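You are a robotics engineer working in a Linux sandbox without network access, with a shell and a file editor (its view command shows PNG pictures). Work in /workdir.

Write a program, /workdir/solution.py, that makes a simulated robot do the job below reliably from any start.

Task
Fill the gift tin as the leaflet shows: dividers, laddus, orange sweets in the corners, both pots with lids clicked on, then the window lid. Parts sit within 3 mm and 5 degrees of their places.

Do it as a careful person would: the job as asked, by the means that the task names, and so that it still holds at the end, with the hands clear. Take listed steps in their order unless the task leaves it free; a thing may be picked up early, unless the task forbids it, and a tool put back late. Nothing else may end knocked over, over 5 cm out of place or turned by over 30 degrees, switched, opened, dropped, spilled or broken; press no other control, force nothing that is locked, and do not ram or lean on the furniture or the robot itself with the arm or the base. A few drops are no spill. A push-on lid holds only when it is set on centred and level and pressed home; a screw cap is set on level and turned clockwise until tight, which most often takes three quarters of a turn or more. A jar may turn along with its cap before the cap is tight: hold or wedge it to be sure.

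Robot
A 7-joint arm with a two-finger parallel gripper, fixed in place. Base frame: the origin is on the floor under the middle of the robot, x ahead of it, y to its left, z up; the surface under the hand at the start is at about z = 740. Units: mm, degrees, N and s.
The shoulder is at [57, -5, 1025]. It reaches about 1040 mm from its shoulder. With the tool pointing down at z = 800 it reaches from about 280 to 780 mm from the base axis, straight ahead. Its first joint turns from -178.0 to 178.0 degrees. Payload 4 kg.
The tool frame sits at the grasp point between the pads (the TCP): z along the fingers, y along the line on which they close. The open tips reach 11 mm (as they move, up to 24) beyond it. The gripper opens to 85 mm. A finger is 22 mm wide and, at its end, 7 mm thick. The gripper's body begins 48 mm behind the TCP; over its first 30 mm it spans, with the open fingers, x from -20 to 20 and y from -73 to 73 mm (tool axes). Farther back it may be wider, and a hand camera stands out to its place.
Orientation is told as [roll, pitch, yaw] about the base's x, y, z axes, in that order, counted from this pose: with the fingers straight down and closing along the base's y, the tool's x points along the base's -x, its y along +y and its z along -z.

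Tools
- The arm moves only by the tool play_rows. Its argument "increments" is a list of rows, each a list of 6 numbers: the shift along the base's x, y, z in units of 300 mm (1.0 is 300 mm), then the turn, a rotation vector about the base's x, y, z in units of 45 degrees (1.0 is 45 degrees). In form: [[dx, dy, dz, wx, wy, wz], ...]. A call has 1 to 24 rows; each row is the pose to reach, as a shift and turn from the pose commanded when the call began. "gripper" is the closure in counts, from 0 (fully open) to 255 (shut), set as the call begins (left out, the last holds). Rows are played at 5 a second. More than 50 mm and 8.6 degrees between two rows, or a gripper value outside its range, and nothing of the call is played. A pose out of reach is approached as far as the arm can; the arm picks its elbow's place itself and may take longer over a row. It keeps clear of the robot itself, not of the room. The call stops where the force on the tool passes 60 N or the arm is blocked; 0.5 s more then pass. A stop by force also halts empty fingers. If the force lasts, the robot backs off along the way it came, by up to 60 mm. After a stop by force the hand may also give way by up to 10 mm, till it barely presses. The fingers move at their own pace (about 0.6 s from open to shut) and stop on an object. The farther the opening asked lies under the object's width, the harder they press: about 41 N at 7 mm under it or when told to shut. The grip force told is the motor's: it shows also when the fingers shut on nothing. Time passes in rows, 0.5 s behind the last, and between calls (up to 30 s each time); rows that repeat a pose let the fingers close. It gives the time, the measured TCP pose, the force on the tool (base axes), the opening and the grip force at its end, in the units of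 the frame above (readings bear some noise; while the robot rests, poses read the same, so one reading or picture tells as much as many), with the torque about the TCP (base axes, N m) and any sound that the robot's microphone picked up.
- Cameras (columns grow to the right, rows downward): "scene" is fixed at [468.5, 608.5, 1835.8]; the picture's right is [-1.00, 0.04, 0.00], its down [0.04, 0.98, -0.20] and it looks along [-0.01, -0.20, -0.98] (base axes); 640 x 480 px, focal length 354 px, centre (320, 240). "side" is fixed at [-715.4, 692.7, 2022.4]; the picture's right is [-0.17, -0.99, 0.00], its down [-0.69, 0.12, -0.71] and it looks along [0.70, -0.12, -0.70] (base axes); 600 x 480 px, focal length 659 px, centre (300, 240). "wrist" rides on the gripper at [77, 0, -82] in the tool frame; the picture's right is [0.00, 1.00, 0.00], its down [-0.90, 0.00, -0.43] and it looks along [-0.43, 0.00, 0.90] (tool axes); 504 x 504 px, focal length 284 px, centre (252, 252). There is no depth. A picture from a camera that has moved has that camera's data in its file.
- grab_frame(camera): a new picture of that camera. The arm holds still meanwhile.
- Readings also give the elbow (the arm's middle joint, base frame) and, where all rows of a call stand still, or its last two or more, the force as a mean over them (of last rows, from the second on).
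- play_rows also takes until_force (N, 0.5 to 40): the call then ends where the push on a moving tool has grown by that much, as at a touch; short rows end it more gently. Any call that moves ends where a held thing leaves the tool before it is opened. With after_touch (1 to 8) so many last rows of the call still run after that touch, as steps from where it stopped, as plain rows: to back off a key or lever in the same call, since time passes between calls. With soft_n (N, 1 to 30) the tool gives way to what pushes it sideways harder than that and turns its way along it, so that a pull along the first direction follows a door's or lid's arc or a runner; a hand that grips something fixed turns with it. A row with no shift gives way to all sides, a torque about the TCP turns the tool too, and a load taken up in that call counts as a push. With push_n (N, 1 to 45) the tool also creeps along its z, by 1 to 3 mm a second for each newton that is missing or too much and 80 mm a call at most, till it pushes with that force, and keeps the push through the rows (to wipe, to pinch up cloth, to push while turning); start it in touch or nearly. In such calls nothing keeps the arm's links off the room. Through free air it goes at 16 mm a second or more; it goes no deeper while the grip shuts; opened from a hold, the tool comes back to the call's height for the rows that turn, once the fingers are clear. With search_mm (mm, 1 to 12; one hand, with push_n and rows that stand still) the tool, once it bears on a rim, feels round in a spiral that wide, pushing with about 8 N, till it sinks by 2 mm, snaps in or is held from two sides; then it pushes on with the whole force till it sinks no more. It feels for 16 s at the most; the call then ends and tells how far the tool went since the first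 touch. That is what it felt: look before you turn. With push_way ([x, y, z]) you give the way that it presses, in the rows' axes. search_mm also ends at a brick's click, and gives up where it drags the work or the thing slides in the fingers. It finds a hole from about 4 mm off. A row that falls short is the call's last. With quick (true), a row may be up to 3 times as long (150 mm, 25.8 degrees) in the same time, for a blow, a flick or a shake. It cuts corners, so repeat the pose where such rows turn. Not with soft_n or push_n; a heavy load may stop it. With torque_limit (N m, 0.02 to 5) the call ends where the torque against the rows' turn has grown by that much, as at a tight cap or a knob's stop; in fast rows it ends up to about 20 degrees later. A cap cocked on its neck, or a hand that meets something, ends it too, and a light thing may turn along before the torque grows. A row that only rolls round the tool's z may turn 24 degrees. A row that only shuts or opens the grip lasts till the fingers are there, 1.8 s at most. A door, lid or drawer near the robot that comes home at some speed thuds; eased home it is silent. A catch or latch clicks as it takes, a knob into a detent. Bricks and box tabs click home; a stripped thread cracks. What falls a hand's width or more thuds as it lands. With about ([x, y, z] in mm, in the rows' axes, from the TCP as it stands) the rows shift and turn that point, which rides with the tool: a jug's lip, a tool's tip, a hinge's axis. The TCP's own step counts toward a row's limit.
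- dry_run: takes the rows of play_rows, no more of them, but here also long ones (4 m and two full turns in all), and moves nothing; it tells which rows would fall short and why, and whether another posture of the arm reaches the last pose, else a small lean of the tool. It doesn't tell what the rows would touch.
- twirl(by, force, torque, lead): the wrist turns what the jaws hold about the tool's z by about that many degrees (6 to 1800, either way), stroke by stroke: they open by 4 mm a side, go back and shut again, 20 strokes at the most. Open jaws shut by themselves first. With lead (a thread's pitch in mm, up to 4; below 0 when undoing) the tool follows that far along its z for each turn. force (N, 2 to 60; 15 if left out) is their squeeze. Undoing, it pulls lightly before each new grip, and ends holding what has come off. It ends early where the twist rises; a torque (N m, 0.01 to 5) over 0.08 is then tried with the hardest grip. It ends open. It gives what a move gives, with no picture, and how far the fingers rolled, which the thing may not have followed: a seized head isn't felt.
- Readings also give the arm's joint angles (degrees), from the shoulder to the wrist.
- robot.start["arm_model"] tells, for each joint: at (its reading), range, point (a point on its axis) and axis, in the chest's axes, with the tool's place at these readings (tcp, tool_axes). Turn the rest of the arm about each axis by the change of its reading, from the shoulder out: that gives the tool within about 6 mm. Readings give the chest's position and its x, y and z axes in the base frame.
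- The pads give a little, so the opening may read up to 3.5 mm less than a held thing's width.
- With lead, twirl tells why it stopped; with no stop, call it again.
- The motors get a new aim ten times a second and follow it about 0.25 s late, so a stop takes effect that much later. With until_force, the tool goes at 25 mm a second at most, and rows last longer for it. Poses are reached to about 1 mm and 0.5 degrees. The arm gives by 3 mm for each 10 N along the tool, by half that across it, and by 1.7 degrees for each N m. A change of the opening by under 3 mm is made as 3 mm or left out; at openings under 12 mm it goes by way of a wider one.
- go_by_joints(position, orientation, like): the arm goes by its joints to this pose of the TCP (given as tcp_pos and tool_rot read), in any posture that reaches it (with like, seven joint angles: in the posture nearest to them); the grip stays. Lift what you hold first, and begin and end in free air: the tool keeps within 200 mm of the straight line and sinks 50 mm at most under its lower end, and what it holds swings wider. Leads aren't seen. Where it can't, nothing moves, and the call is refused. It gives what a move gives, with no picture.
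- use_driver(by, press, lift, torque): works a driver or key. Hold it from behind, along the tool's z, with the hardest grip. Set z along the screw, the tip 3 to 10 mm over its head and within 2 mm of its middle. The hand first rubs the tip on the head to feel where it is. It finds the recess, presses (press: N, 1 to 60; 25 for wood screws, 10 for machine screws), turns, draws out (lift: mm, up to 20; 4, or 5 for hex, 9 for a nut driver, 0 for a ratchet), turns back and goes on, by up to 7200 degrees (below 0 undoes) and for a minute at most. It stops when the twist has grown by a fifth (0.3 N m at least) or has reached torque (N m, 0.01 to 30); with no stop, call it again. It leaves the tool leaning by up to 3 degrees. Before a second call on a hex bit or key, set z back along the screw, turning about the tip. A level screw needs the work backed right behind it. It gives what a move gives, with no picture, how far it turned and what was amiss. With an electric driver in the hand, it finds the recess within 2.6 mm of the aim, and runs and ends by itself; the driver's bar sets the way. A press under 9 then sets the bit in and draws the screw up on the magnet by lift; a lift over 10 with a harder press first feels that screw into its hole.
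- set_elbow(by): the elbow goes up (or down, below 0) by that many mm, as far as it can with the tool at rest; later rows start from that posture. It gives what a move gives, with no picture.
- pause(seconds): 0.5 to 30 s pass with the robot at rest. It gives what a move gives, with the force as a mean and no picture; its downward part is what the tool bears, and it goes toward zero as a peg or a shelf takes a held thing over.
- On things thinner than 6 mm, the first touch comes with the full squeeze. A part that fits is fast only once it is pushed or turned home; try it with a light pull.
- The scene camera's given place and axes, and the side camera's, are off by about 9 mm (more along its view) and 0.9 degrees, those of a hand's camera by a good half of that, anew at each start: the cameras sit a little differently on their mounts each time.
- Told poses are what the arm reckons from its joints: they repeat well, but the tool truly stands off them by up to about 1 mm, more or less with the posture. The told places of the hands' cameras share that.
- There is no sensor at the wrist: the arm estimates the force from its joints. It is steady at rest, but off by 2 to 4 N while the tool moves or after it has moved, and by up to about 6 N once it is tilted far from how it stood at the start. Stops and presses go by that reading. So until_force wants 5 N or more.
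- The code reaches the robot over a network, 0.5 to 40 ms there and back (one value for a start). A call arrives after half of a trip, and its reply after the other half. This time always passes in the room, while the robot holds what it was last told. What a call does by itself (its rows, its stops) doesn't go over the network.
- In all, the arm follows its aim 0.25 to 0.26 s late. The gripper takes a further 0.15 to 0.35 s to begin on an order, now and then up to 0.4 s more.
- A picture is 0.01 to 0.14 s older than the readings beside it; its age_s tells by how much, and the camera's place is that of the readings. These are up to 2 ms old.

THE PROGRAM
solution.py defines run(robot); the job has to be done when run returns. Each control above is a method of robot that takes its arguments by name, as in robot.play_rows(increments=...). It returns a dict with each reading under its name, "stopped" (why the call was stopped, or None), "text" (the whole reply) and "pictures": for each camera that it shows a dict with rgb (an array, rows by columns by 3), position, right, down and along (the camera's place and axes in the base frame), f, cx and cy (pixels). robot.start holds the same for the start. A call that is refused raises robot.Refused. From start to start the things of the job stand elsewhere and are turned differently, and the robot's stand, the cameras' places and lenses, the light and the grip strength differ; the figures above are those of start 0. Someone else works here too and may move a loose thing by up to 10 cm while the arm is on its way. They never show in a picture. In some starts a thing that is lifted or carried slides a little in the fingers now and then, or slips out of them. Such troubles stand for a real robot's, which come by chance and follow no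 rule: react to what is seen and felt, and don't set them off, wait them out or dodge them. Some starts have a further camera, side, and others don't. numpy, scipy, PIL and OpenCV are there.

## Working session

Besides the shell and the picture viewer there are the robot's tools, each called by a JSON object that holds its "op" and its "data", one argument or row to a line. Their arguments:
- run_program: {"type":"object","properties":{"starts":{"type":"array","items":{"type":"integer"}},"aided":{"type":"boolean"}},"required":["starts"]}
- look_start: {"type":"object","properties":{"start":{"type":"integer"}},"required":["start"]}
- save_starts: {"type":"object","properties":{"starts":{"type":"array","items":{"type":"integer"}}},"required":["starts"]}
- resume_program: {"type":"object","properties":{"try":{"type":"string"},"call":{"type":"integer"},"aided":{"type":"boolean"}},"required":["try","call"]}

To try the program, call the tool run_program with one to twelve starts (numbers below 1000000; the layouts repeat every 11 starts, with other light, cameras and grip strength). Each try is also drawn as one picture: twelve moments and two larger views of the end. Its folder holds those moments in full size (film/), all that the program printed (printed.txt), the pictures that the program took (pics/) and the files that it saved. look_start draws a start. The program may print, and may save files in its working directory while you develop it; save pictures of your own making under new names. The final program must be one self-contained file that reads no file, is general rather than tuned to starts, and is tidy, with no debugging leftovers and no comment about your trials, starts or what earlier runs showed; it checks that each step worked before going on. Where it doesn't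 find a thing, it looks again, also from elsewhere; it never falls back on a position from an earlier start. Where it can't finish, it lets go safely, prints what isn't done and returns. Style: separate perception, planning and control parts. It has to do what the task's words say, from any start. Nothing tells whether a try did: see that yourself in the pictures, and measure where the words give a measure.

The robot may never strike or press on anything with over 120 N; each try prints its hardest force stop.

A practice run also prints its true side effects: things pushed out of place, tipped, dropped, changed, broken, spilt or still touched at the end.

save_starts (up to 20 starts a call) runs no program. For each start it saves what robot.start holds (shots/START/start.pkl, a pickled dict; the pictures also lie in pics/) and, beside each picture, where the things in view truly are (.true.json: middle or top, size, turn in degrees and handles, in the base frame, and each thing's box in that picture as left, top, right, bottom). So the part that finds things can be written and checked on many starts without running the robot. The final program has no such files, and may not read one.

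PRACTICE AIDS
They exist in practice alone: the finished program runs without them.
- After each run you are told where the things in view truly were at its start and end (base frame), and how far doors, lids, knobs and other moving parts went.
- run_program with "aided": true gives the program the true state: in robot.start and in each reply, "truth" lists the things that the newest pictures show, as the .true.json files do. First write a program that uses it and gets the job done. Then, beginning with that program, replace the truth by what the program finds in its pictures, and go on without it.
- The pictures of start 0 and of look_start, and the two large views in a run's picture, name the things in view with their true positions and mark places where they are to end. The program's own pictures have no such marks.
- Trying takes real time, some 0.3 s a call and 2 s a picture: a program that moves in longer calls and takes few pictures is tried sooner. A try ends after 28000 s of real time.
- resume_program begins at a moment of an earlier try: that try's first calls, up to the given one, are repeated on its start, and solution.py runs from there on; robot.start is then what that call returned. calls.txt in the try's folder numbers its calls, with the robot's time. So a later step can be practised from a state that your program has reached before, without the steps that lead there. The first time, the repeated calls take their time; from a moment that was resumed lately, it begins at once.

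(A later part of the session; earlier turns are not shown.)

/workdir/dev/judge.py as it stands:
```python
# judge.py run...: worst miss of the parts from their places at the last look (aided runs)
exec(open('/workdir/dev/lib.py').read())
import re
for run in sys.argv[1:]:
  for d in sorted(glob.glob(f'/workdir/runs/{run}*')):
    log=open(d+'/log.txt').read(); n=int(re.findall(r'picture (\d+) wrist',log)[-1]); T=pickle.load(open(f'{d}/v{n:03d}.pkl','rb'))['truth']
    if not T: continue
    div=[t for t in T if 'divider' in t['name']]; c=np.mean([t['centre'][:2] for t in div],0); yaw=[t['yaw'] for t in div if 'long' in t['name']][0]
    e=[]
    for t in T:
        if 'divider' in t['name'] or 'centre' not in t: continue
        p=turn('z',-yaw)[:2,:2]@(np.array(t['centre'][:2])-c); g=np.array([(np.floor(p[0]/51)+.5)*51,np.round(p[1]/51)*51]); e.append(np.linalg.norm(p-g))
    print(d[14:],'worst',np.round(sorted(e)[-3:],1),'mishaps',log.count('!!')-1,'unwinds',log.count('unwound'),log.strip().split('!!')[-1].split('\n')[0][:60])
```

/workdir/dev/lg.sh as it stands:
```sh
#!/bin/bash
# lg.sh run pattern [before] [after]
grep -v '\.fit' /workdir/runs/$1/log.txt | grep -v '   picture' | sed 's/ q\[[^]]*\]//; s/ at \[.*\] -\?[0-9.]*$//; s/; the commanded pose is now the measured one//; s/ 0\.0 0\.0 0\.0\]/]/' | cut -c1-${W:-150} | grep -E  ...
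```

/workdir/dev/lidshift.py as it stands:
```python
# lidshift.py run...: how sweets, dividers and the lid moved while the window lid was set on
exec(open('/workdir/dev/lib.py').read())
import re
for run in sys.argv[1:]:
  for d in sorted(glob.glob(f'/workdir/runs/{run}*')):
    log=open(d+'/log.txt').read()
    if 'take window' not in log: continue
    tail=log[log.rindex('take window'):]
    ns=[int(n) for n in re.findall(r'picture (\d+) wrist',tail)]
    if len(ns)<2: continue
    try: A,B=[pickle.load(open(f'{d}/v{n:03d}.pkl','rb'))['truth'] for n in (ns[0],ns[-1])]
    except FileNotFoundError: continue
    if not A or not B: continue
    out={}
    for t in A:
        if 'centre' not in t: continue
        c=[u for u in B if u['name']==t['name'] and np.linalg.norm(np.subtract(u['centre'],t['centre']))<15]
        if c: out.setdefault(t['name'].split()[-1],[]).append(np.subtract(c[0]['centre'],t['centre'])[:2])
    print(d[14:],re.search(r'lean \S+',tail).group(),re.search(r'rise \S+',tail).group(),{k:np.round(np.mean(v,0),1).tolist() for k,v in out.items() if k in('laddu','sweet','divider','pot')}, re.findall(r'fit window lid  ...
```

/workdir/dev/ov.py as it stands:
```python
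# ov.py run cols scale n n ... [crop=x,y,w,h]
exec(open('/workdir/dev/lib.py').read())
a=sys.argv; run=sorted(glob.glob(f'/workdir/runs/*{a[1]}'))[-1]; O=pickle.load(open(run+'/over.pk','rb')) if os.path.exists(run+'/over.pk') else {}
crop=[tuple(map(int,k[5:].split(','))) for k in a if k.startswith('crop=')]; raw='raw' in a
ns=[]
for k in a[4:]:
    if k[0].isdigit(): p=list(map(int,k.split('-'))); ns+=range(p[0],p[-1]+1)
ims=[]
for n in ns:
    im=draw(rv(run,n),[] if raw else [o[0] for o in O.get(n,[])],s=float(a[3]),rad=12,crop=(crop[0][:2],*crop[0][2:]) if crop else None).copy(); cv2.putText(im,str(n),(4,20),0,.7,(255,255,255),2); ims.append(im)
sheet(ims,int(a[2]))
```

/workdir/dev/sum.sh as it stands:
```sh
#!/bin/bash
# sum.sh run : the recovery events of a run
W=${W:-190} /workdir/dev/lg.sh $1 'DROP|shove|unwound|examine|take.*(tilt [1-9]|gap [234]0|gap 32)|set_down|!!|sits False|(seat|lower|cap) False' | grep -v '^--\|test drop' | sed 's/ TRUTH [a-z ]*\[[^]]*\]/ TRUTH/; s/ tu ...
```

```bash
cd /workdir; python dev/judge.py 037; for s in 61 62 63 64 65 66 67 68 69 70 71; do echo "== $s"; dev/sum.sh 037_start$s | grep -v 'unwound\|filled\|sits False' | cut -c1-130; done; python dev/lidshift.py 037 | cut -c1-150
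```

```text
037_start61 worst [1.7 1.7 1.9] mishaps 1 unwinds 0  #499 v79 The tin is filled and closed.
037_start62 worst [1.3 1.5 1.5] mishaps 1 unwinds 0  #564 v93 The tin is filled and closed.
037_start63 worst [1.3 1.8 1.8] mishaps 2 unwinds 0  #516 v85 The tin is filled and closed.
037_start64 worst [1.2 1.2 1.5] mishaps 1 unwinds 0  #495 v79 The tin is filled and closed.
037_start65 worst [1.1 1.1 1.5] mishaps 1 unwinds 1  #532 v84 The tin is filled and closed.
037_start66 worst [0.9 1.  1.3] mishaps 2 unwinds 1  #536 v86 The tin is filled and closed.
037_start67 worst [1.2 1.2 1.4] mishaps 2 unwinds 0  #542 v92 The tin is filled and closed.
037_start68 worst [0.5 0.9 1.3] mishaps 3 unwinds 0  #525 v89 The tin is filled and closed.
037_start69 worst [1.2 1.2 1.3] mishaps 0 unwinds 1  #481 v73 The tin is filled and closed.
037_start70 worst [1.6 1.7 1.9] mishaps 7 unwinds 1  #842 v140 The tin is filled and closed.
037_start71 worst [1.2 1.6 2.1] mishaps 1 unwinds 1  #510 v81 The tin is filled and closed.
== 61
!! #61 v13 Long: stopped in row 5: the held thing left the tool.
examine long v15 [630 -260 762] tilt 0 x 0 up 0 U TRUTH d[0.2 -0.4 -0.1] tilt 0
== 62
lower False [0.7 -0.1 7.6 -0.1 -0.2 0.2]
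lower False [0.6 -0.1 7.6 0.0 -0.1 -0.3]
lower False [0.2 0.0 7.6 0.0 -0.1 0.3]
!! #201 v31 Pot: it won't go into its place.
examine pot v33 at [770 -96 740] none
examine pot v36 at [606 -307 740] none
examine pot v39 at [666 -91 740] none
examine pot v42 [685 -0.4 760] tilt 0 x -0 up -0 U TRUTH d[-63.7 23.4 1.8] tilt 0
== 63
!! #419 v65 Orange sweet: stopped in row 5: the held thing left the tool.
examine orange v67 [604 166 762] tilt 0 x 101 up 0 U TRUTH d[0.4 0.4 -0.5] tilt 0
!! #439 v70 Orange sweet: stopped in row 5: the held thing left the tool.
examine orange v72 [606 180 762] tilt 0 x 101 up 0 U TRUTH d[0.2 -0.5 -0.5] tilt 0
== 64
!! #86 v16 Short: stopped in row 5: the held thing left the tool.
examine short v18 [683 202 760] tilt 87 x 53 up -37 T TRUTH d[0.0 -0.7 -0.1] tilt 90
take short cost 6.9 at [683 202 760] tilt 87 lean 1 roll 0 twist 39 rise 0.0 gap 32
set_down [521 365 774] tilt 90 lean -0 twist -42
examine short v21 [521 355 774] tilt 84 x -0 up -90 T TRUTH d[0.9 -0.9 -0.6] tilt 90
take short cost 21.1 at [521 355 774] tilt 84 lean 2 roll 64 twist -37 rise 0.0 gap 28
== 65
!! #373 v57 Orange sweet: stopped in row 21: the held thing left the tool.
examine orange v59 [633 -106 759] tilt 111 x 180 up -153 T TRUTH d[-0.4 0.4 -2.3] tilt 106
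take orange cost 18.6 at [633 -106 759] tilt 111 lean -24 roll -0 twist -139 rise 2.9 gap 40
set_down [910 -0.1 743] tilt 17 lean 70 twist 1
examine orange v63 [914 -0.4 758] tilt 0 x 12 up 0 U TRUTH d[0.2 0.4 0.8] tilt 0
== 66
!! #193 v31 Pot lid: the fingers didn't get it.
examine pot lid v33 [874 225 745] tilt 0 x 138 up 0 U TRUTH d[-317 187 14.4] tilt 0
!! #359 v55 Laddu: stopped in row 7: the held thing left the tool.
examine laddu v57 [277 574 765] tilt 80 x 0 up 156 T TRUTH d[0.4 -0.7 -2.4] tilt 76
take laddu cost 11.3 at [277 574 765] tilt 80 lean 0 roll -0 twist 71 rise 0.0 gap 40
set_down [842 110 745] tilt 18 lean 70 twist -1
examine laddu v61 [843 110 760] tilt 0 x -165 up -0 U TRUTH d[-0.6 0.1 -1.3] tilt 0
== 67
!! #364 v56 Laddu: stopped in row 5: the held thing left the tool.
examine laddu v58 at [631 55 744] none
examine laddu v61 at [744 164 740] none
examine laddu v64 [646 130 762] tilt 0 x -0 up -0 U TRUTH d[-0.1 -0.3 -0.8] tilt 0
!! #455 v76 Orange sweet: stopped in row 5: the held thing left the tool.
examine orange v78 [705 137 762] tilt 0 x 96 up 0 U TRUTH d[0.1 -0.2 -0.3] tilt 0
== 68
!! #170 v27 Pot: it isn't where it was seen.
examine pot v29 [680 66.8 759] tilt 0 x 78 up 0 U TRUTH d[-52.0 10.2 2.1] tilt 0
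lower False [1.6 -0.7 15.9 -0.1 -0.2 0.1]
!! #457 v73 Orange sweet: it has left the fingers.
examine orange v75 [686 -278 768] tilt 0 x -102 up -0 U TRUTH d[0.5 0.6 0.0] tilt 0
!! #483 v80 Window lid: stopped in row 5: the held thing left the tool.
examine window lid v82 [924 -90.7 757] tilt 0 x 36 up 0 U TRUTH d[-237 -33.3 10.2] tilt 0
== 69
== 70
!! #258 v36 Laddu: stopped in row 18: the held thing left the tool.
examine laddu v38 [336 621 758] tilt 110 x 180 up 91 T TRUTH d[-0.3 -1.0 -1.0] tilt 106
take laddu cost 31.4 at [336 621 758] tilt 110 lean 0 roll -0 twist 24 rise 0.5 gap 52
set_down [248 386 764] tilt 110 lean -0 twist 0
examine laddu v42 [256 402 757] tilt 111 x -26 up 65 T TRUTH d[-0.5 -0.8 -0.9] tilt 106
take laddu cost 7.9 at [256 402 757] tilt 111 lean -24 roll -0 twist -4 rise 0.0 gap 52
set_down [774 259 743] tilt 18 lean 70 twist -0
examine laddu v46 [778 262 759] tilt 0 x -68 up -0 U TRUTH d[0.5 0.2 -0.1] tilt 0
!! #444 v70 Orange sweet: stopped in row 10: the held thing left the tool.
examine orange v72 [390 701 759] tilt 90 x 0 up 153 T TRUTH d[-0.2 0.7 -1.5] tilt 86
take orange cost 42.1 at [390 701 759] tilt 90 lean 24 roll -0 twist 15 rise 0.0 gap 52
!! #463 v75 Orange sweet: the fingers didn't get it.
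examine orange v77 [389 702 759] tilt 91 x 0 up 157 T TRUTH d[-0.6 0.9 -1.1] tilt 86
take orange cost 42.2 at [389 702 759] tilt 91 lean 24 roll -0 twist -15 rise 0.0 gap 52
!! #483 v80 Orange sweet: the fingers didn't get it.
examine orange v82 [389 702 759] tilt 91 x -0 up 153 T TRUTH d[-0.4 0.6 -1.5] tilt 86
take orange cost 42.4 at [389 702 759] tilt 91 lean 24 roll -0 twist 5 rise 0.0 gap 52
set_down [248 386 758] tilt 91 lean 24 twist -3
examine orange v86 [234 396 759] tilt 90 x -11 up 153 T TRUTH d[-0.8 0.6 -1.8] tilt 86
take orange cost 4.3 at [234 396 759] tilt 90 lean -24 roll -0 twist 83 rise 0.0 gap 52
set_down [802 270 740] tilt 3 lean 66 twist -0
examine orange v90 [805 273 758] tilt 0 x 20 up 0 U TRUTH d[-0.4 -0.1 0.4] tilt 0
!! #603 v103 Window lid: it isn't where it was seen.
examine window lid v105 [572 840 758] tilt 0 x 4 up 0 U TRUTH d[-140 -230 9.5] tilt 0
seat False [1.7 1.3 24.9 0.7 -0.4 0.1]
seat False [3.4 1.8 23.1 0.7 -0.3 -0.4]
seat False [3.6 1.1 22.9 0.9 -0.2 -0.6]
!! #692 v112 Window lid: it won't go into its place.
examine window lid v115 [574 842 758] tilt 0 x 160 up 0 U TRUTH d[-144 -233 9.6] tilt 0
!! #730 v121 Window lid: no orange shows in its place.
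examine orange v123 [347 537 769] tilt 6 x -43 up 35 T TRUTH d[0.3 0.4 -1.1] tilt 0
take orange cost 33.5 at [347 537 769] tilt 6 lean 24 roll -0 twist 119 rise 8.1 gap 40
set_down [646 168 740] tilt 3 lean 19 twist 0
examine orange v127 [646 166 758] tilt 0 x 153 up 0 U TRUTH d[0.3 0.0 -0.6] tilt 0
seat False [0.5 1.1 7.6 0.1 0.0 -0.2]
== 71
lower False [0.2 -0.1 6.3 -0.1 0.0 0.0]
!! #464 v72 Window lid: stopped in row 4: the held thing left the tool.
examine window lid v74 [594 708 759] tilt 0 x 86 up 0 U TRUTH d[-22.0 -239 8.8] tilt 0
037_start61 lean 36 rise 0.0 {'divider': [0.2, 0.4], 'laddu': [0.0, 0.2], 'sweet': [0.0, 0.0], 'pot': [0.0, 0.0]} [0.2 -0.7 -0.2 0.1 -0.1 -0.2] ['[0.3
037_start62 lean 48 rise 5.1 {'divider': [0.0, 0.0], 'laddu': [0.2, 0.3], 'sweet': [0.0, 0.0], 'pot': [0.0, 0.0]} [-0.5 -1.2 -0.1 0.0 0.0 0.0] ['[0.2 
037_start63 lean 30 rise 0.0 {'divider': [-0.2, 0.4], 'laddu': [0.0, 0.0], 'sweet': [0.0, 0.0], 'pot': [0.0, 0.0]} [-0.4 -0.6 -0.2 0.1 0.0 -0.3] ['[0.
037_start64 lean 42 rise 0.0 {'divider': [0.0, 0.0], 'laddu': [0.0, 0.0], 'sweet': [0.2, -0.2], 'pot': [0.0, 0.0]} [0.3 -1.3 0.1 -0.1 0.0 -0.1] ['[0.5
037_start65 lean 39 rise 0.0 {'divider': [0.0, 0.0], 'laddu': [-0.2, 0.2], 'sweet': [-0.5, 0.0], 'pot': [0.0, 0.0]} [0.6 -0.9 -0.1 -0.1 -0.1 0.1] ['[0
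037_start66 lean 51 rise 5.1 {'divider': [-0.6, 0.2], 'laddu': [-0.3, 0.0], 'sweet': [0.0, -0.2], 'pot': [0.0, 0.0]} [1.0 0.3 -0.1 -0.1 0.0 0.1] ['[-0
037_start67 lean 42 rise 0.0 {'divider': [0.0, 0.0], 'laddu': [0.2, 0.0], 'sweet': [0.0, 0.0], 'pot': [0.0, 0.0]} [-0.3 -0.4 0.0 0.0 0.0 -0.1] ['[0.4 
037_start68 lean 48 rise 0.0 {'divider': [0.0, 0.0], 'laddu': [0.0, 0.0], 'sweet': [0.0, 0.0], 'pot': [0.0, 0.0]} [-0.4 -0.1 0.0 0.1 0.0 0.1] ['[0.3 -
037_start69 lean 33 rise 0.0 {'divider': [-0.2, 0.0], 'laddu': [-0.2, 0.2], 'sweet': [0.0, 0.0], 'pot': [0.0, 0.0]} [0.9 -0.6 -0.3 0.0 -0.1 -0.1] ['[0
037_start70 lean 63 rise 5.1 {'divider': [0.4, 0.0], 'laddu': [0.2, 0.0], 'sweet': [0.0, 0.0], 'pot': [0.0, 0.0]} [-0.4 -0.4 0.1 0.0 0.1 -0.2] ['[0.0 
037_start71 lean 45 rise 0.0 {'divider': [0.0, 0.0], 'laddu': [-0.2, 0.0], 'sweet': [0.0, -0.2], 'pot': [0.0, 0.0]} [-0.2 -1.1 0.0 -0.2 0.0 -0.1] ['[0
```

```bash
cd /workdir; W=140 dev/lg.sh 037_start70 'examine window lid v105' 0 200 | grep -v 'fit laddu\|fit orange\|fit pot\|n=17' | sed -n '1,42p' | sed 's/ spin.*in hand/ in hand/'; python dev/ov.py 037_start70 3 0.66 108 109 110 111 112 120
```

```text
  examine window lid v105 [572.7 840.0 758.5] tilt 0 x 4 up 0 tumbled False TRUTH kesari sweet [432.0, 610.0, 768.0] d[-140.7 -230.0 9.5] ya
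   #616 n=8 z=855.5 e[-0.5 -0.7 -0.9 0.0 -0.3 0.4] F[0 -1 0] gap 85.3/85 g0 
   fit rim v108 x[0.1 0.4 0.0 0.0 0.0 0.1] 176/176 c0.00
   #619 n=11 z=860.6 e[-0.1 0.1 0.2 -0.3 -0.2 0.0] F[1 1 1] gap 85.3/85 g0 
   fit window lid v109 x[-0.3 -0.2 0.0 0.0 0.0 -0.1] 65/71 c0.91
  take window lid cost 60.1 at [572.4 839.7 758.5] tilt 0 lean 63 roll 0 twist 11 rise 5.1 gap 50 in hand [-32.6 0.0 28
   #622 n=1 z=850.5 e[-0.6 0.4 0.0 -0.2 -0.2 0.0] F[2 0 1] gap 50.5/50 g0 
   #623 n=16 until=7 z=806.5 e[0.3 -0.2 1.0 0.1 0.0 0.1] F[2 1 3] gap 50.0/50 g0 
   #624 n=3 z=807.3 e[0.2 0.1 1.5 0.5 -0.1 0.3] F[2 1 6] gap 29.7/0 g29 
   #625 n=5 z=870.9 e[0.4 -0.3 -2.0 -0.3 0.3 -0.2] F[1 0 -2] gap 21.9/0 g29 
   #626 n=24 z=865.3 e[-0.1 -0.4 -0.2 -0.1 0.0 -0.3] F[2 0 -2] gap 21.9/0 g29 
   #627 n=1 z=863.7 e[0.2 -0.3 -0.6 -0.1 0.0 -0.3] F[2 0 -1] gap 21.9/0 g29 
   TRUTH held nut powder pot [433.0, 540.0, 766.0] d[-16.7 19.8 -57.9] yaw -44.0 tilt 0
   fit window lid v110 x[-3.5 1.9 2.8 -3.6 -2.7 -2.9] 11/118 c0.55
   #630 n=1 z=862.3 e[0.1 -0.2 0.0 -0.1 0.0 -0.3] F[2 0 -2] gap 21.9/0 g28 
   #631 n=5 until=6 z=856.4 e[1.0 0.5 6.1 0.1 0.0 0.2] F[2 -1 0] gap 21.9/0 g29 stopped in row 5: touch
  seat False [1.7 1.3 24.9 0.7 -0.4 0.1]
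   #648 n=2 z=854.6 e[-0.7 0.1 -0.7 0.0 0.1 0.1] F[1 0 -2] gap 21.9/0 g29 
   #649 n=2 z=873.8 e[0.2 -0.8 0.3 0.1 0.0 0.0] F[2 -1 -3] gap 21.9/0 g29 
   #650 n=5 z=863.9 e[0.2 0.1 -0.4 0.0 -0.2 0.0] F[1 -1 -1] gap 21.9/0 g29 
   TRUTH held nut powder pot [431.0, 539.0, 766.0] d[-18.8 18.3 -58.2] yaw -44.0 tilt 0
   fit window lid v111 x[-0.2 -2.4 1.8 -1.5 -0.8 -1.3] 10/108 c0.53
   #653 n=1 z=862.6 e[0.2 0.3 0.3 0.0 -0.2 0.1] F[1 -1 -1] gap 21.9/0 g29 
   #654 n=5 until=6 z=852.0 e[0.9 0.1 1.7 0.3 0.1 0.2] F[2 -1 2] gap 21.9/0 g29 
  seat False [3.4 1.8 23.1 0.7 -0.3 -0.4]
   #672 n=2 z=850.9 e[-0.4 0.1 -2.6 -0.1 0.0 0.0] F[1 0 -3] gap 21.9/0 g29 
   #673 n=1 z=853.8 e[-0.5 0.4 0.4 0.0 -0.1 -0.1] F[1 0 -3] gap 21.9/0 g29 
   #674 n=2 z=874.6 e[-0.9 0.5 1.2 0.0 -0.1 0.0] F[1 -1 -3] gap 21.9/0 g29 
   #675 n=5 z=864.7 e[0.2 -0.6 0.4 -0.1 0.1 0.0] F[2 0 -2] gap 21.9/0 g29 
   TRUTH held nut powder pot [431.0, 539.0, 766.0] d[-18.6 19.2 -58.6] yaw -44.0 tilt 0
   fit window lid v112 x[0.8 -1.1 1.6 -0.4 0.9 1.3] 11/109 c0.53
   #678 n=1 z=862.3 e[0.2 -0.6 0.0 -0.2 0.0 0.0] F[1 0 -3] gap 21.9/0 g29 
   #679 n=5 until=6 z=852.0 e[0.6 0.4 1.7 0.2 0.0 -0.2] F[3 0 0] gap 21.9/0 g28 
  seat False [3.6 1.1 22.9 0.9 -0.2 -0.6]
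   #691 n=2 z=851.3 e[-0.8 0.1 -2.0 -0.1 0.1 0.0] F[1 -1 -3] gap 21.9/0 g28 
   #692 n=1 z=853.6 e[0.1 -0.2 0.4 0.0 0.1 0.0] F[0 -1 -3] gap 21.9/0 g29 
!! #692 v112 Window lid: it won't go into its place.
   #693 n=2 z=875.1 e[-0.7 -0.3 1.5 0.0 0.1 -0.1] F[1 0 -3] gap 21.9/0 g29 
   #694 n=24 z=859.6 e[0.0 -0.1 -0.7 0.1 -0.2 -0.4] F[1 0 -1] gap 21.9/0 g29 
   #695 n=2 z=852.3 e[-0.4 1.1 0.0 0.0 0.2 0.1] F[2 0 -1] gap 21.9/0 g29 
   #696 n=19 until=6 z=809.4 e[0.8 0.4 2.1 0.2 0.0 0.1] F[1 0 3] gap 21.9/0 g29 
  forget window lid [573.3 840.3 740.1]
```

View /tmp/m1.png

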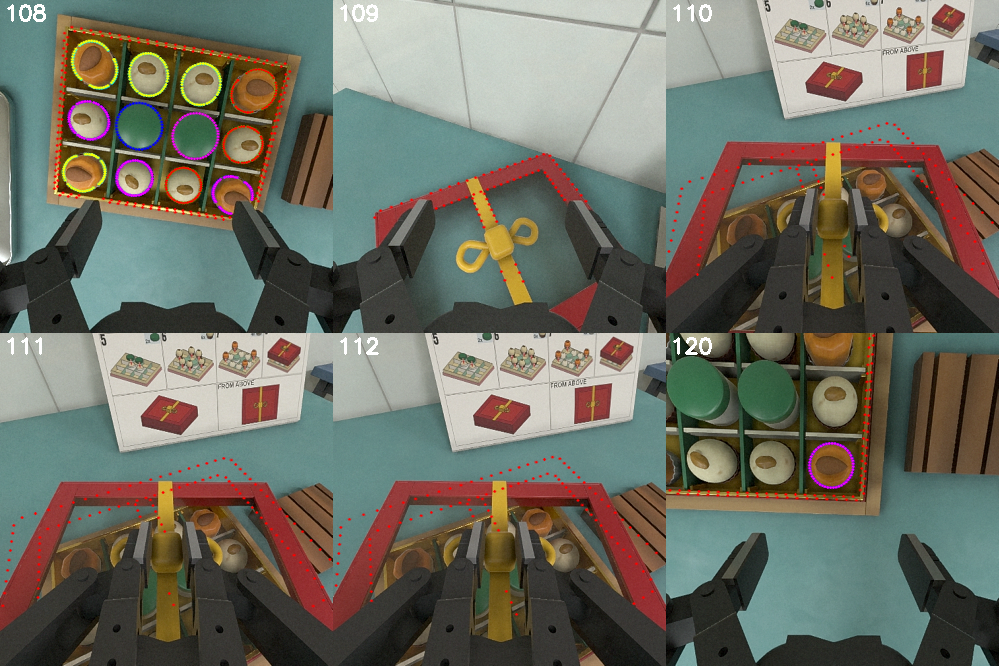

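```bash
cd /workdir; grep -h -A1 'TRUTH held' runs/0[123]*/log.txt | grep 'fit window' | sed 's/.*\] \([0-9]*\)\/\([0-9]*\) c.*/\1 \2/' | awk '{s=int(10*$1/$2); h[s]++} END{for(i=0;i<=10;i++)printf "%d:%d ",i,h[i]; print ""}'; W=150 dev/lg.sh 037_start62 'lower False' 6 0 | sed -n '1,8p'; W=150 dev/lg.sh 037_start62 'take pot c' 0 4 | sed -n '1,12p' | sed 's/ spin.*in hand/ in hand/'; echo; W=150 dev/lg.sh 037_start68 'lower False' 10 8 | sed 's/ spin.*in hand/ in hand/'; echo;  W=150 dev/lg.sh 037_start71 'lower False' 6 8
```

```text
0:2 1:1 2:0 3:0 4:0 5:0 6:1 7:11 8:54 9:36 10:0 
   #180 n=18 z=831.4 e[-0.5 -0.1 -0.8 0.1 0.1 0.3] F[2 -1 1] gap 35.1/33 g17 
   TRUTH held short divider [685.0, -201.0, 760.0] d[-0.1 25.4 -46.4] yaw 0.0 tilt 0
   fit pot v29 x[7.5 -8.5 11.5] 21/53 c0.63
   fit rim v29 x[0.1 -0.2 0.0 0.0 0.0 0.1] 121/129 c0.00
   #183 n=1 z=830.4 e[0.2 0.2 0.2 0.1 0.1 0.2] F[2 -2 2] gap 35.1/33 g17 
   #184 n=15 until=6 z=798.8 e[0.7 -0.1 4.3 -0.1 -0.2 0.2] F[1 0 6] gap 35.1/33 g17 
  lower False [0.7 -0.1 7.6 -0.1 -0.2 0.2]
--
  take pot cost 2.4 at [708.7 62.4 760.2] tilt 0 lean 0 roll 0 twist -11 rise 0.0 gap 54 in hand [0.0 0.0 25.3]
   #159 n=1 z=830.7 e[-0.3 0.1 0.3 -0.1 0.1 0.1] F[1 -2 0] gap 54.0/54 g0 
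   #160 n=16 until=7 z=785.6 e[0.0 -0.6 0.2 -0.1 0.2 0.1] F[0 0 0] gap 54.0/54 g0 
   #161 n=3 z=785.5 e[-0.1 -0.5 0.0 -0.1 0.1 0.1] F[0 0 0] gap 40.0/33 g20 
   #162 n=5 z=845.1 e[0.1 0.7 -1.4 0.0 0.1 0.1] F[1 0 1] gap 39.6/33 g21 
--
  take pot cost 4.3 at [685.5 -0.5 760.2] tilt 0 lean 0 roll -0 twist 25 rise 0.0 gap 54 in hand [0.0 0.0 25.3]
   #176 n=1 z=830.1 e[-0.1 -0.1 -0.3 0.0 0.1 0.2] F[2 0 0] gap 54.8/54 g0 
   #177 n=15 until=7 z=785.5 e[0.4 -0.2 0.1 0.0 0.1 -0.3] F[1 -2 1] gap 54.8/54 g0 
   #178 n=3 z=785.6 e[0.3 0.0 0.1 0.0 0.1 -0.2] F[1 -2 1] gap 39.6/33 g20 
   #179 n=5 z=846.7 e[-0.2 -0.1 0.1 0.0 0.0 -0.1] F[1 -2 0] gap 39.6/33 g21 
--

   #444 n=1 z=830.5 e[-0.2 0.7 -0.5 -0.1 0.1 -0.2] F[1 0 2] gap 52.4/52 g0 
   #445 n=15 until=7 z=786.2 e[0.5 -0.1 0.2 -0.2 0.1 0.3] F[2 0 2] gap 52.4/52 g0 
   #446 n=3 z=786.3 e[0.4 -0.2 0.3 -0.1 0.1 0.2] F[2 0 2] gap 36.7/28 g33 
   #447 n=5 z=847.6 e[-0.3 0.8 0.3 0.0 -0.1 0.2] F[1 1 -1] gap 36.7/28 g33 
   #448 n=22 z=832.5 e[-0.3 0.2 -0.4 0.0 -0.3 -0.4] F[2 1 1] gap 36.7/28 g33 
   TRUTH held kesari sweet [686.0, -277.0, 809.0] d[0.3 0.9 0.1] yaw -90.0 tilt 0
   fit orange sweet v72 x[-0.7 -1.5 2.5] 22/37 c0.74
   fit rim v72 x[-0.4 0.1 0.0 0.0 0.0 0.1] 58/73 c0.00
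   #451 n=1 z=829.0 e[-0.2 -0.2 0.6 0.0 -0.3 0.2] F[1 0 2] gap 36.7/28 g33 
   #452 n=13 until=6 z=805.3 e[1.6 -0.7 8.9 -0.1 -0.2 0.1] F[1 -1 2] gap 26.7/28 g0 stopped in row 13: the held thing left the tool
  lower False [1.6 -0.7 15.9 -0.1 -0.2 0.1]
   #453 n=2 z=810.0 e[0.3 -0.4 -0.3 0.0 -0.1 0.0] F[1 0 0] gap 28.9/28 g0 
   #454 n=4 z=847.5 e[-0.3 -0.9 0.2 0.0 -0.1 0.0] F[2 1 0] gap 28.9/28 g0 
   #455 n=5 z=829.9 e[0.0 0.1 -0.5 -0.1 -0.2 0.1] F[1 1 2] gap 28.9/28 g0 
!! #457 v73 Orange sweet: it has left the fingers.
  forget orange sweet [686.2 -278.3 739.9]
   #458 n=3 z=830.3 e[0.1 0.2 0.0 -0.1 -0.2 0.0] F[1 1 2] gap 40.8/41 g0 
===== orange sweet 3 t=839
  search orange sweet [686 -278 740]

   #185 n=18 z=831.9 e[0.1 -0.4 -0.5 -0.1 0.0 0.0] F[0 1 1] gap 39.6/33 g24 
   TRUTH held short divider [628.0, 343.0, 760.0] d[17.7 -17.6 -47.1] yaw 45.0 tilt 0
   fit pot v30 x[-0.2 0.2 -5.6] 72/88 c1.00
   fit rim v30 x[-0.3 0.0 0.0] 119/125 c0.00
   #188 n=1 z=836.0 e[0.0 0.5 0.0 -0.1 0.0 0.0] F[0 0 -3] gap 39.6/33 g25 
   #189 n=16 until=6 z=803.3 e[0.2 -0.1 6.3 -0.1 0.0 0.0] F[-1 -1 0] gap 37.2/33 g16 stopped in row 15: touch
  lower False [0.2 -0.1 6.3 -0.1 0.0 0.0]
   #190 n=2 z=808.4 e[-0.6 -0.3 0.1] F[1 1 -2] gap 37.2/33 g17 
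   #191 n=4 z=846.6 e[0.0 0.5 -0.2] F[2 0 -1] gap 37.2/33 g17 
   #192 n=5 z=837.7 e[-0.1 0.3 -0.3 -0.1 0.0 0.0] F[1 1 0] gap 37.2/33 g17 
   TRUTH held short divider [628.0, 343.0, 760.0] d[17.7 -18.2 -46.8] yaw 45.0 tilt 0
   fit pot v31 x[-0.1 0.0 -2.4] 59/71 c0.84
   fit rim v31 x[0.2 -0.1 0.0] 124/130 c0.00
   #195 n=1 z=837.7 e[0.2 0.0 -0.7 -0.1 0.0 0.1] F[1 1 0] gap 35.2/33 g18 
   #196 n=16 until=6 z=799.5 e[0.1 0.0 0.1 -0.1 0.0 0.1] F[1 2 0] gap 35.2/33 g17 
```

```bash
cd /workdir; wc -l src/*; cat src/31_grips*; ls runs/037_start70/
```

```text
    16 src/00_header.py
    89 src/10_geometry.py
    44 src/20_parts.py
   218 src/21_view.py
   156 src/22_outlines.py
    62 src/23_finders.py
   178 src/24_measuring.py
   213 src/25_strays.py
   156 src/30_planning.py
   152 src/31_grips.py
   156 src/32_rescue.py
   120 src/40_control.py
   299 src/50_bench.py
   410 src/60_packer.py
  2269 total
# ----------------------------------------------------------------------------------------------
# Planning: places in the tin, grips and view points
# ----------------------------------------------------------------------------------------------

HOVER, SURE_RISE, POT_LID_SEAT, WINDOW_LID_SEAT = 60.0, 7.5, 26.6, 18.2


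def cells(columns, rows):
    return [level(column * CELL_PITCH, row * CELL_PITCH, TIN_FLOOR) for column in columns for row in rows]


# The steps in the order of the leaflet, each with its places in the tin's frame.
PLACES = {
    LONG_DIVIDER: cells([0], (0.5, -0.5)),
    SHORT_DIVIDER: [place @ level(0, 0, 0, 90) for place in cells((0, 1, -1), [0])],
    POT: cells((0.5, -0.5), [0]),
    POT_LID: [raised(place, POT_LID_SEAT) for place in cells((0.5, -0.5), [0])],
    LADDU: cells((0.5, -0.5), (1, -1)) + cells((1.5, -1.5), [0]),
    ORANGE: cells((1.5, -1.5), (1, -1)),
    WINDOW_LID: [level(0, 0, WINDOW_LID_SEAT)],
}


@dataclass(frozen=True)
class Handling:
    """How a kind of part is held."""

    width: float        # between the pads
    widest: float       # a wider opening means that something else is caught as well
    approach: float     # opening on the way down
    squeeze: float      # opening asked while it is held
    release: float      # opening for letting go
    tips: float         # height of the finger tips over its foot
    higher: float       # how much higher they may take it
    over: float = 30.0  # how far over its place it halts for a look
    drop: float = 0.0   # how far over its place it may be let go
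    ahead: float = 0.0  # how far ahead of its middle it is taken


HANDLING = {
    LONG_DIVIDER: Handling(3, 4.8, 16, 0, 12, 9, 6, ahead=16),
    SHORT_DIVIDER: Handling(3, 4.8, 16, 0, 12, 9, 6, ahead=-5),
    POT: Handling(39.7, 47, 54, 33, 45, 19, 9, over=41, drop=5),
    POT_LID: Handling(41.2, 48, 56, 33, 48, 1.5, 2),
    LADDU: Handling(36.5, 39.8, 52, 28, 41, 19.5, 1.5, over=41, drop=9),
    ORANGE: Handling(36.5, 39.8, 52, 28, 41, 19.5, 1.5, over=41, drop=9),
    WINDOW_LID: Handling(26, 34, 50, 0, 42, LID_HEIGHT + 3, 6, over=39),
}


def grip_pose(kind, thing, heading, lean):
    """The tool's pose for holding a thing that stands upright."""
    handling, rotation = HANDLING[kind], hand_rotation(heading, lean)
    tipped = np.sin(np.radians(lean))
    tips = thing[:3, 3] + turn("z", heading) @ (handling.ahead + 12 * tipped, 0, handling.tips + 11 * tipped)
    return frame(tips - rotation[:, 2] * tip_reach(handling.width), rotation)


def rise_to_clear(tool, gaps, obstacles, margin=1.2):
    """How far the hand has to rise so that its fingers can move between two openings."""
    points = apply(tool, np.vstack([hand_points(max(gaps)), finger_points(min(gaps))]))
    return intrusion(points - UP * margin, obstacles, margin)


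def is_near(thing, place):
    """Whether a thing stands so near its place that it only has to be shifted."""
    return np.linalg.norm(thing[:3, 3] - place[:3, 3]) < 9 and abs(wrap(yaw_of(thing) - yaw_of(place))) < 5


@dataclass
class Grip:
    """A way to take a part."""

    cost: float
    tool: np.ndarray
    thing: np.ndarray   # the part's pose once the fingers have shut on it
    handling: Handling
    rise: float = 0.0   # how much higher the fingers have to stay
    spin: float = 0.0   # by how much the part is to end turned in its place

    def tool_at(self, place):
        """The tool's pose that brings the held part to a place."""
        return place @ inverse(self.thing) @ raised(self.tool, self.rise)


def standing_grips(kind, thing):
    """Grips from above, along the thing's own axis."""
    if kind is WINDOW_LID:
        turns = [(side + skew, abs(skew)) for side in range(0, 360, 90) for skew in range(-24, 25, 4)]
    else:
        turns = [(side, 0) for side in range(0, 360, 15 if kind.is_round else 180)]
    return [Grip(0.4 * lean + cost, thing @ grip_pose(kind, np.eye(4), side, lean), thing, HANDLING[kind])
            for lean in range(0, 64, 3) for side, cost in turns]


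def with_room(reach, grip, around, most_twist=HEADING_RANGE):
    """The grip with the rise that its fingers need; None if it is out of reach or there is no room."""
    if not reach.allows(grip.tool, backed(grip.tool, HOVER), most_twist=most_twist):
        return None
    rolled, rise = abs(grip.tool[2, 1]), 0.0
    for back in (0, 9, 18, 30, 45) if rolled > 0.1 else [0]:
        rise = max(rise, rise_to_clear(backed(grip.tool, back), (grip.handling.approach, grip.handling.width), around))
        if rise > grip.handling.higher or rise * rolled > 1.5:
            return None
    cost = 2 * rise + 12 * max(rise - SURE_RISE, 0) + abs(reach.twist(grip.tool)) / 90
    return replace(grip, cost=grip.cost + cost, rise=rise)


def plan_transfer(reach, kind, grips, place, around_thing, around_place):
    """The best of these grips for setting a part in its place; None if none will do."""
    handling, best = HANDLING[kind], None
    for grip in sorted(grips, key=lambda grip: grip.cost):
        if best and grip.cost > best.cost:
            break
        grip = with_room(reach, grip, around_thing)
        if grip is None:
            continue
        for spin in [0] if is_near(grip.thing, place) else range(0, 360, 15 if kind.is_round else 180):
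            tool = grip.tool_at(place @ level(0, 0, 0, spin))
            cost = grip.cost + abs(reach.twist(tool) - 15) / 90 + (4 if spin and kind.is_round else 0)
            if (best and cost > best.cost) or not reach.allows(tool, raised(tool, HOVER)):
                continue
            drop = rise_to_clear(tool, (handling.release, handling.width), around_place)
            if drop <= handling.drop and not (best and cost + drop > best.cost):
                best = replace(grip, cost=cost + drop, spin=spin)
    return best


def plan_centring(reach, kind, thing, place, around):
    """The tool's pose and opening for shutting the fingers on a round part so that it slides to its place."""
    handling, miss, best = HANDLING[kind], offset(place, thing)[:3], (np.inf, None, None)
    for lean, heading in itertools.product(range(0, 40, 6), range(0, 360, 15)):
        tool = grip_pose(kind, place, yaw_of(place) + heading, lean)
        pushed, left = abs(miss @ tool[:3, 1]), abs(miss @ np.cross(UP, tool[:3, 1]))
        gap = handling.width + 2 * pushed + 4
        cost = left + 0.03 * lean + abs(reach.twist(tool)) / 400
        if cost < best[0] and reach.allows(tool, raised(tool, HOVER)):
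            rise = rise_to_clear(tool, (gap, handling.width), around)
            if rise < handling.higher + 6 and cost + 0.1 * rise < best[0]:
                best = cost + 0.1 * rise, raised(tool, rise), gap
    return best[1:]


def view_pose(reach, mount, target, distance, heading, is_clear, least_lean=10):
    """A tool pose from which the hand camera sees the target, clear of the fingers."""
    sight = mount[:3, :3] @ unit([0, -0.18, 1])
    for shorter, lean in itertools.product((1, 0.8, 0.6), range(least_lean, 66, 3)):
        rotation = hand_rotation(heading, lean)
        tool = frame(target - rotation @ (mount[:3, 3] + sight * distance / shorter), rotation)
        if reach.allows(tool) and is_clear(tool):
            return tool
    return None
calls.txt
film
film.png
log.txt
over.pk
pics
printed.txt
solution.py
state_121.pk
state_146.pk
state_163.pk
state_180.pk
state_210.pk
state_22.pk
state_250.pk
state_259.pk
state_292.pk
state_314.pk
state_332.pk
state_349.pk
state_367.pk
state_385.pk
state_402.pk
state_419.pk
state_436.pk
state_445.pk
state_46.pk
state_464.pk
state_484.pk
state_519.pk
state_545.pk
state_563.pk
state_580.pk
state_597.pk
state_603.pk
state_697.pk
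state_71.pk
state_730.pk
state_768.pk
state_786.pk
state_96.pk
stray_038.pk
stray_042.pk
stray_046.pk
stray_072.pk
stray_077.pk
stray_082.pk
stray_086.pk
stray_090.pk
stray_105.pk
stray_115.pk
stray_123.pk
stray_127.pk
v001.pkl
v002.pkl
v003.pkl
v004.pkl
v005.pkl
v006.pkl
v007.pkl
v008.pkl
v009.pkl
v010.pkl
v011.pkl
v012.pkl
v013.pkl
v014.pkl
v015.pkl
v016.pkl
v017.pkl
v018.pkl
v019.pkl
v020.pkl
v021.pkl
v022.pkl
v023.pkl
v024.pkl
v025.pkl
v026.pkl
v027.pkl
v028.pkl
v029.pkl
v030.pkl
v031.pkl
v032.pkl
v033.pkl
v034.pkl
v035.pkl
v036.pkl
v037.pkl
v038.pkl
v039.pkl
v040.pkl
v041.pkl
v042.pkl
v043.pkl
v044.pkl
v045.pkl
v046.pkl
v047.pkl
v048.pkl
v049.pkl
v050.pkl
v051.pkl
v052.pkl
v053.pkl
v054.pkl
v055.pkl
v056.pkl
v057.pkl
v058.pkl
v059.pkl
v060.pkl
v061.pkl
v062.pkl
v063.pkl
v064.pkl
v065.pkl
v066.pkl
v067.pkl
v068.pkl
v069.pkl
v070.pkl
v071.pkl
v072.pkl
v073.pkl
v074.pkl
v075.pkl
v076.pkl
v077.pkl
v078.pkl
v079.pkl
v080.pkl
v081.pkl
v082.pkl
v083.pkl
v084.pkl
v085.pkl
v086.pkl
v087.pkl
v088.pkl
v089.pkl
v090.pkl
v091.pkl
v092.pkl
v093.pkl
v094.pkl
v095.pkl
v096.pkl
v097.pkl
v098.pkl
v099.pkl
v100.pkl
v101.pkl
v102.pkl
v103.pkl
v104.pkl
v105.pkl
v106.pkl
v107.pkl
v108.pkl
v109.pkl
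v110.pkl
v111.pkl
v112.pkl
v113.pkl
v114.pkl
v115.pkl
v116.pkl
v117.pkl
v118.pkl
v119.pkl
v120.pkl
v121.pkl
v122.pkl
v123.pkl
v124.pkl
v125.pkl
v126.pkl
v127.pkl
v128.pkl
v129.pkl
v130.pkl
v131.pkl
v132.pkl
v133.pkl
v134.pkl
v135.pkl
v136.pkl
v137.pkl
v138.pkl
v139.pkl
v140.pkl
```

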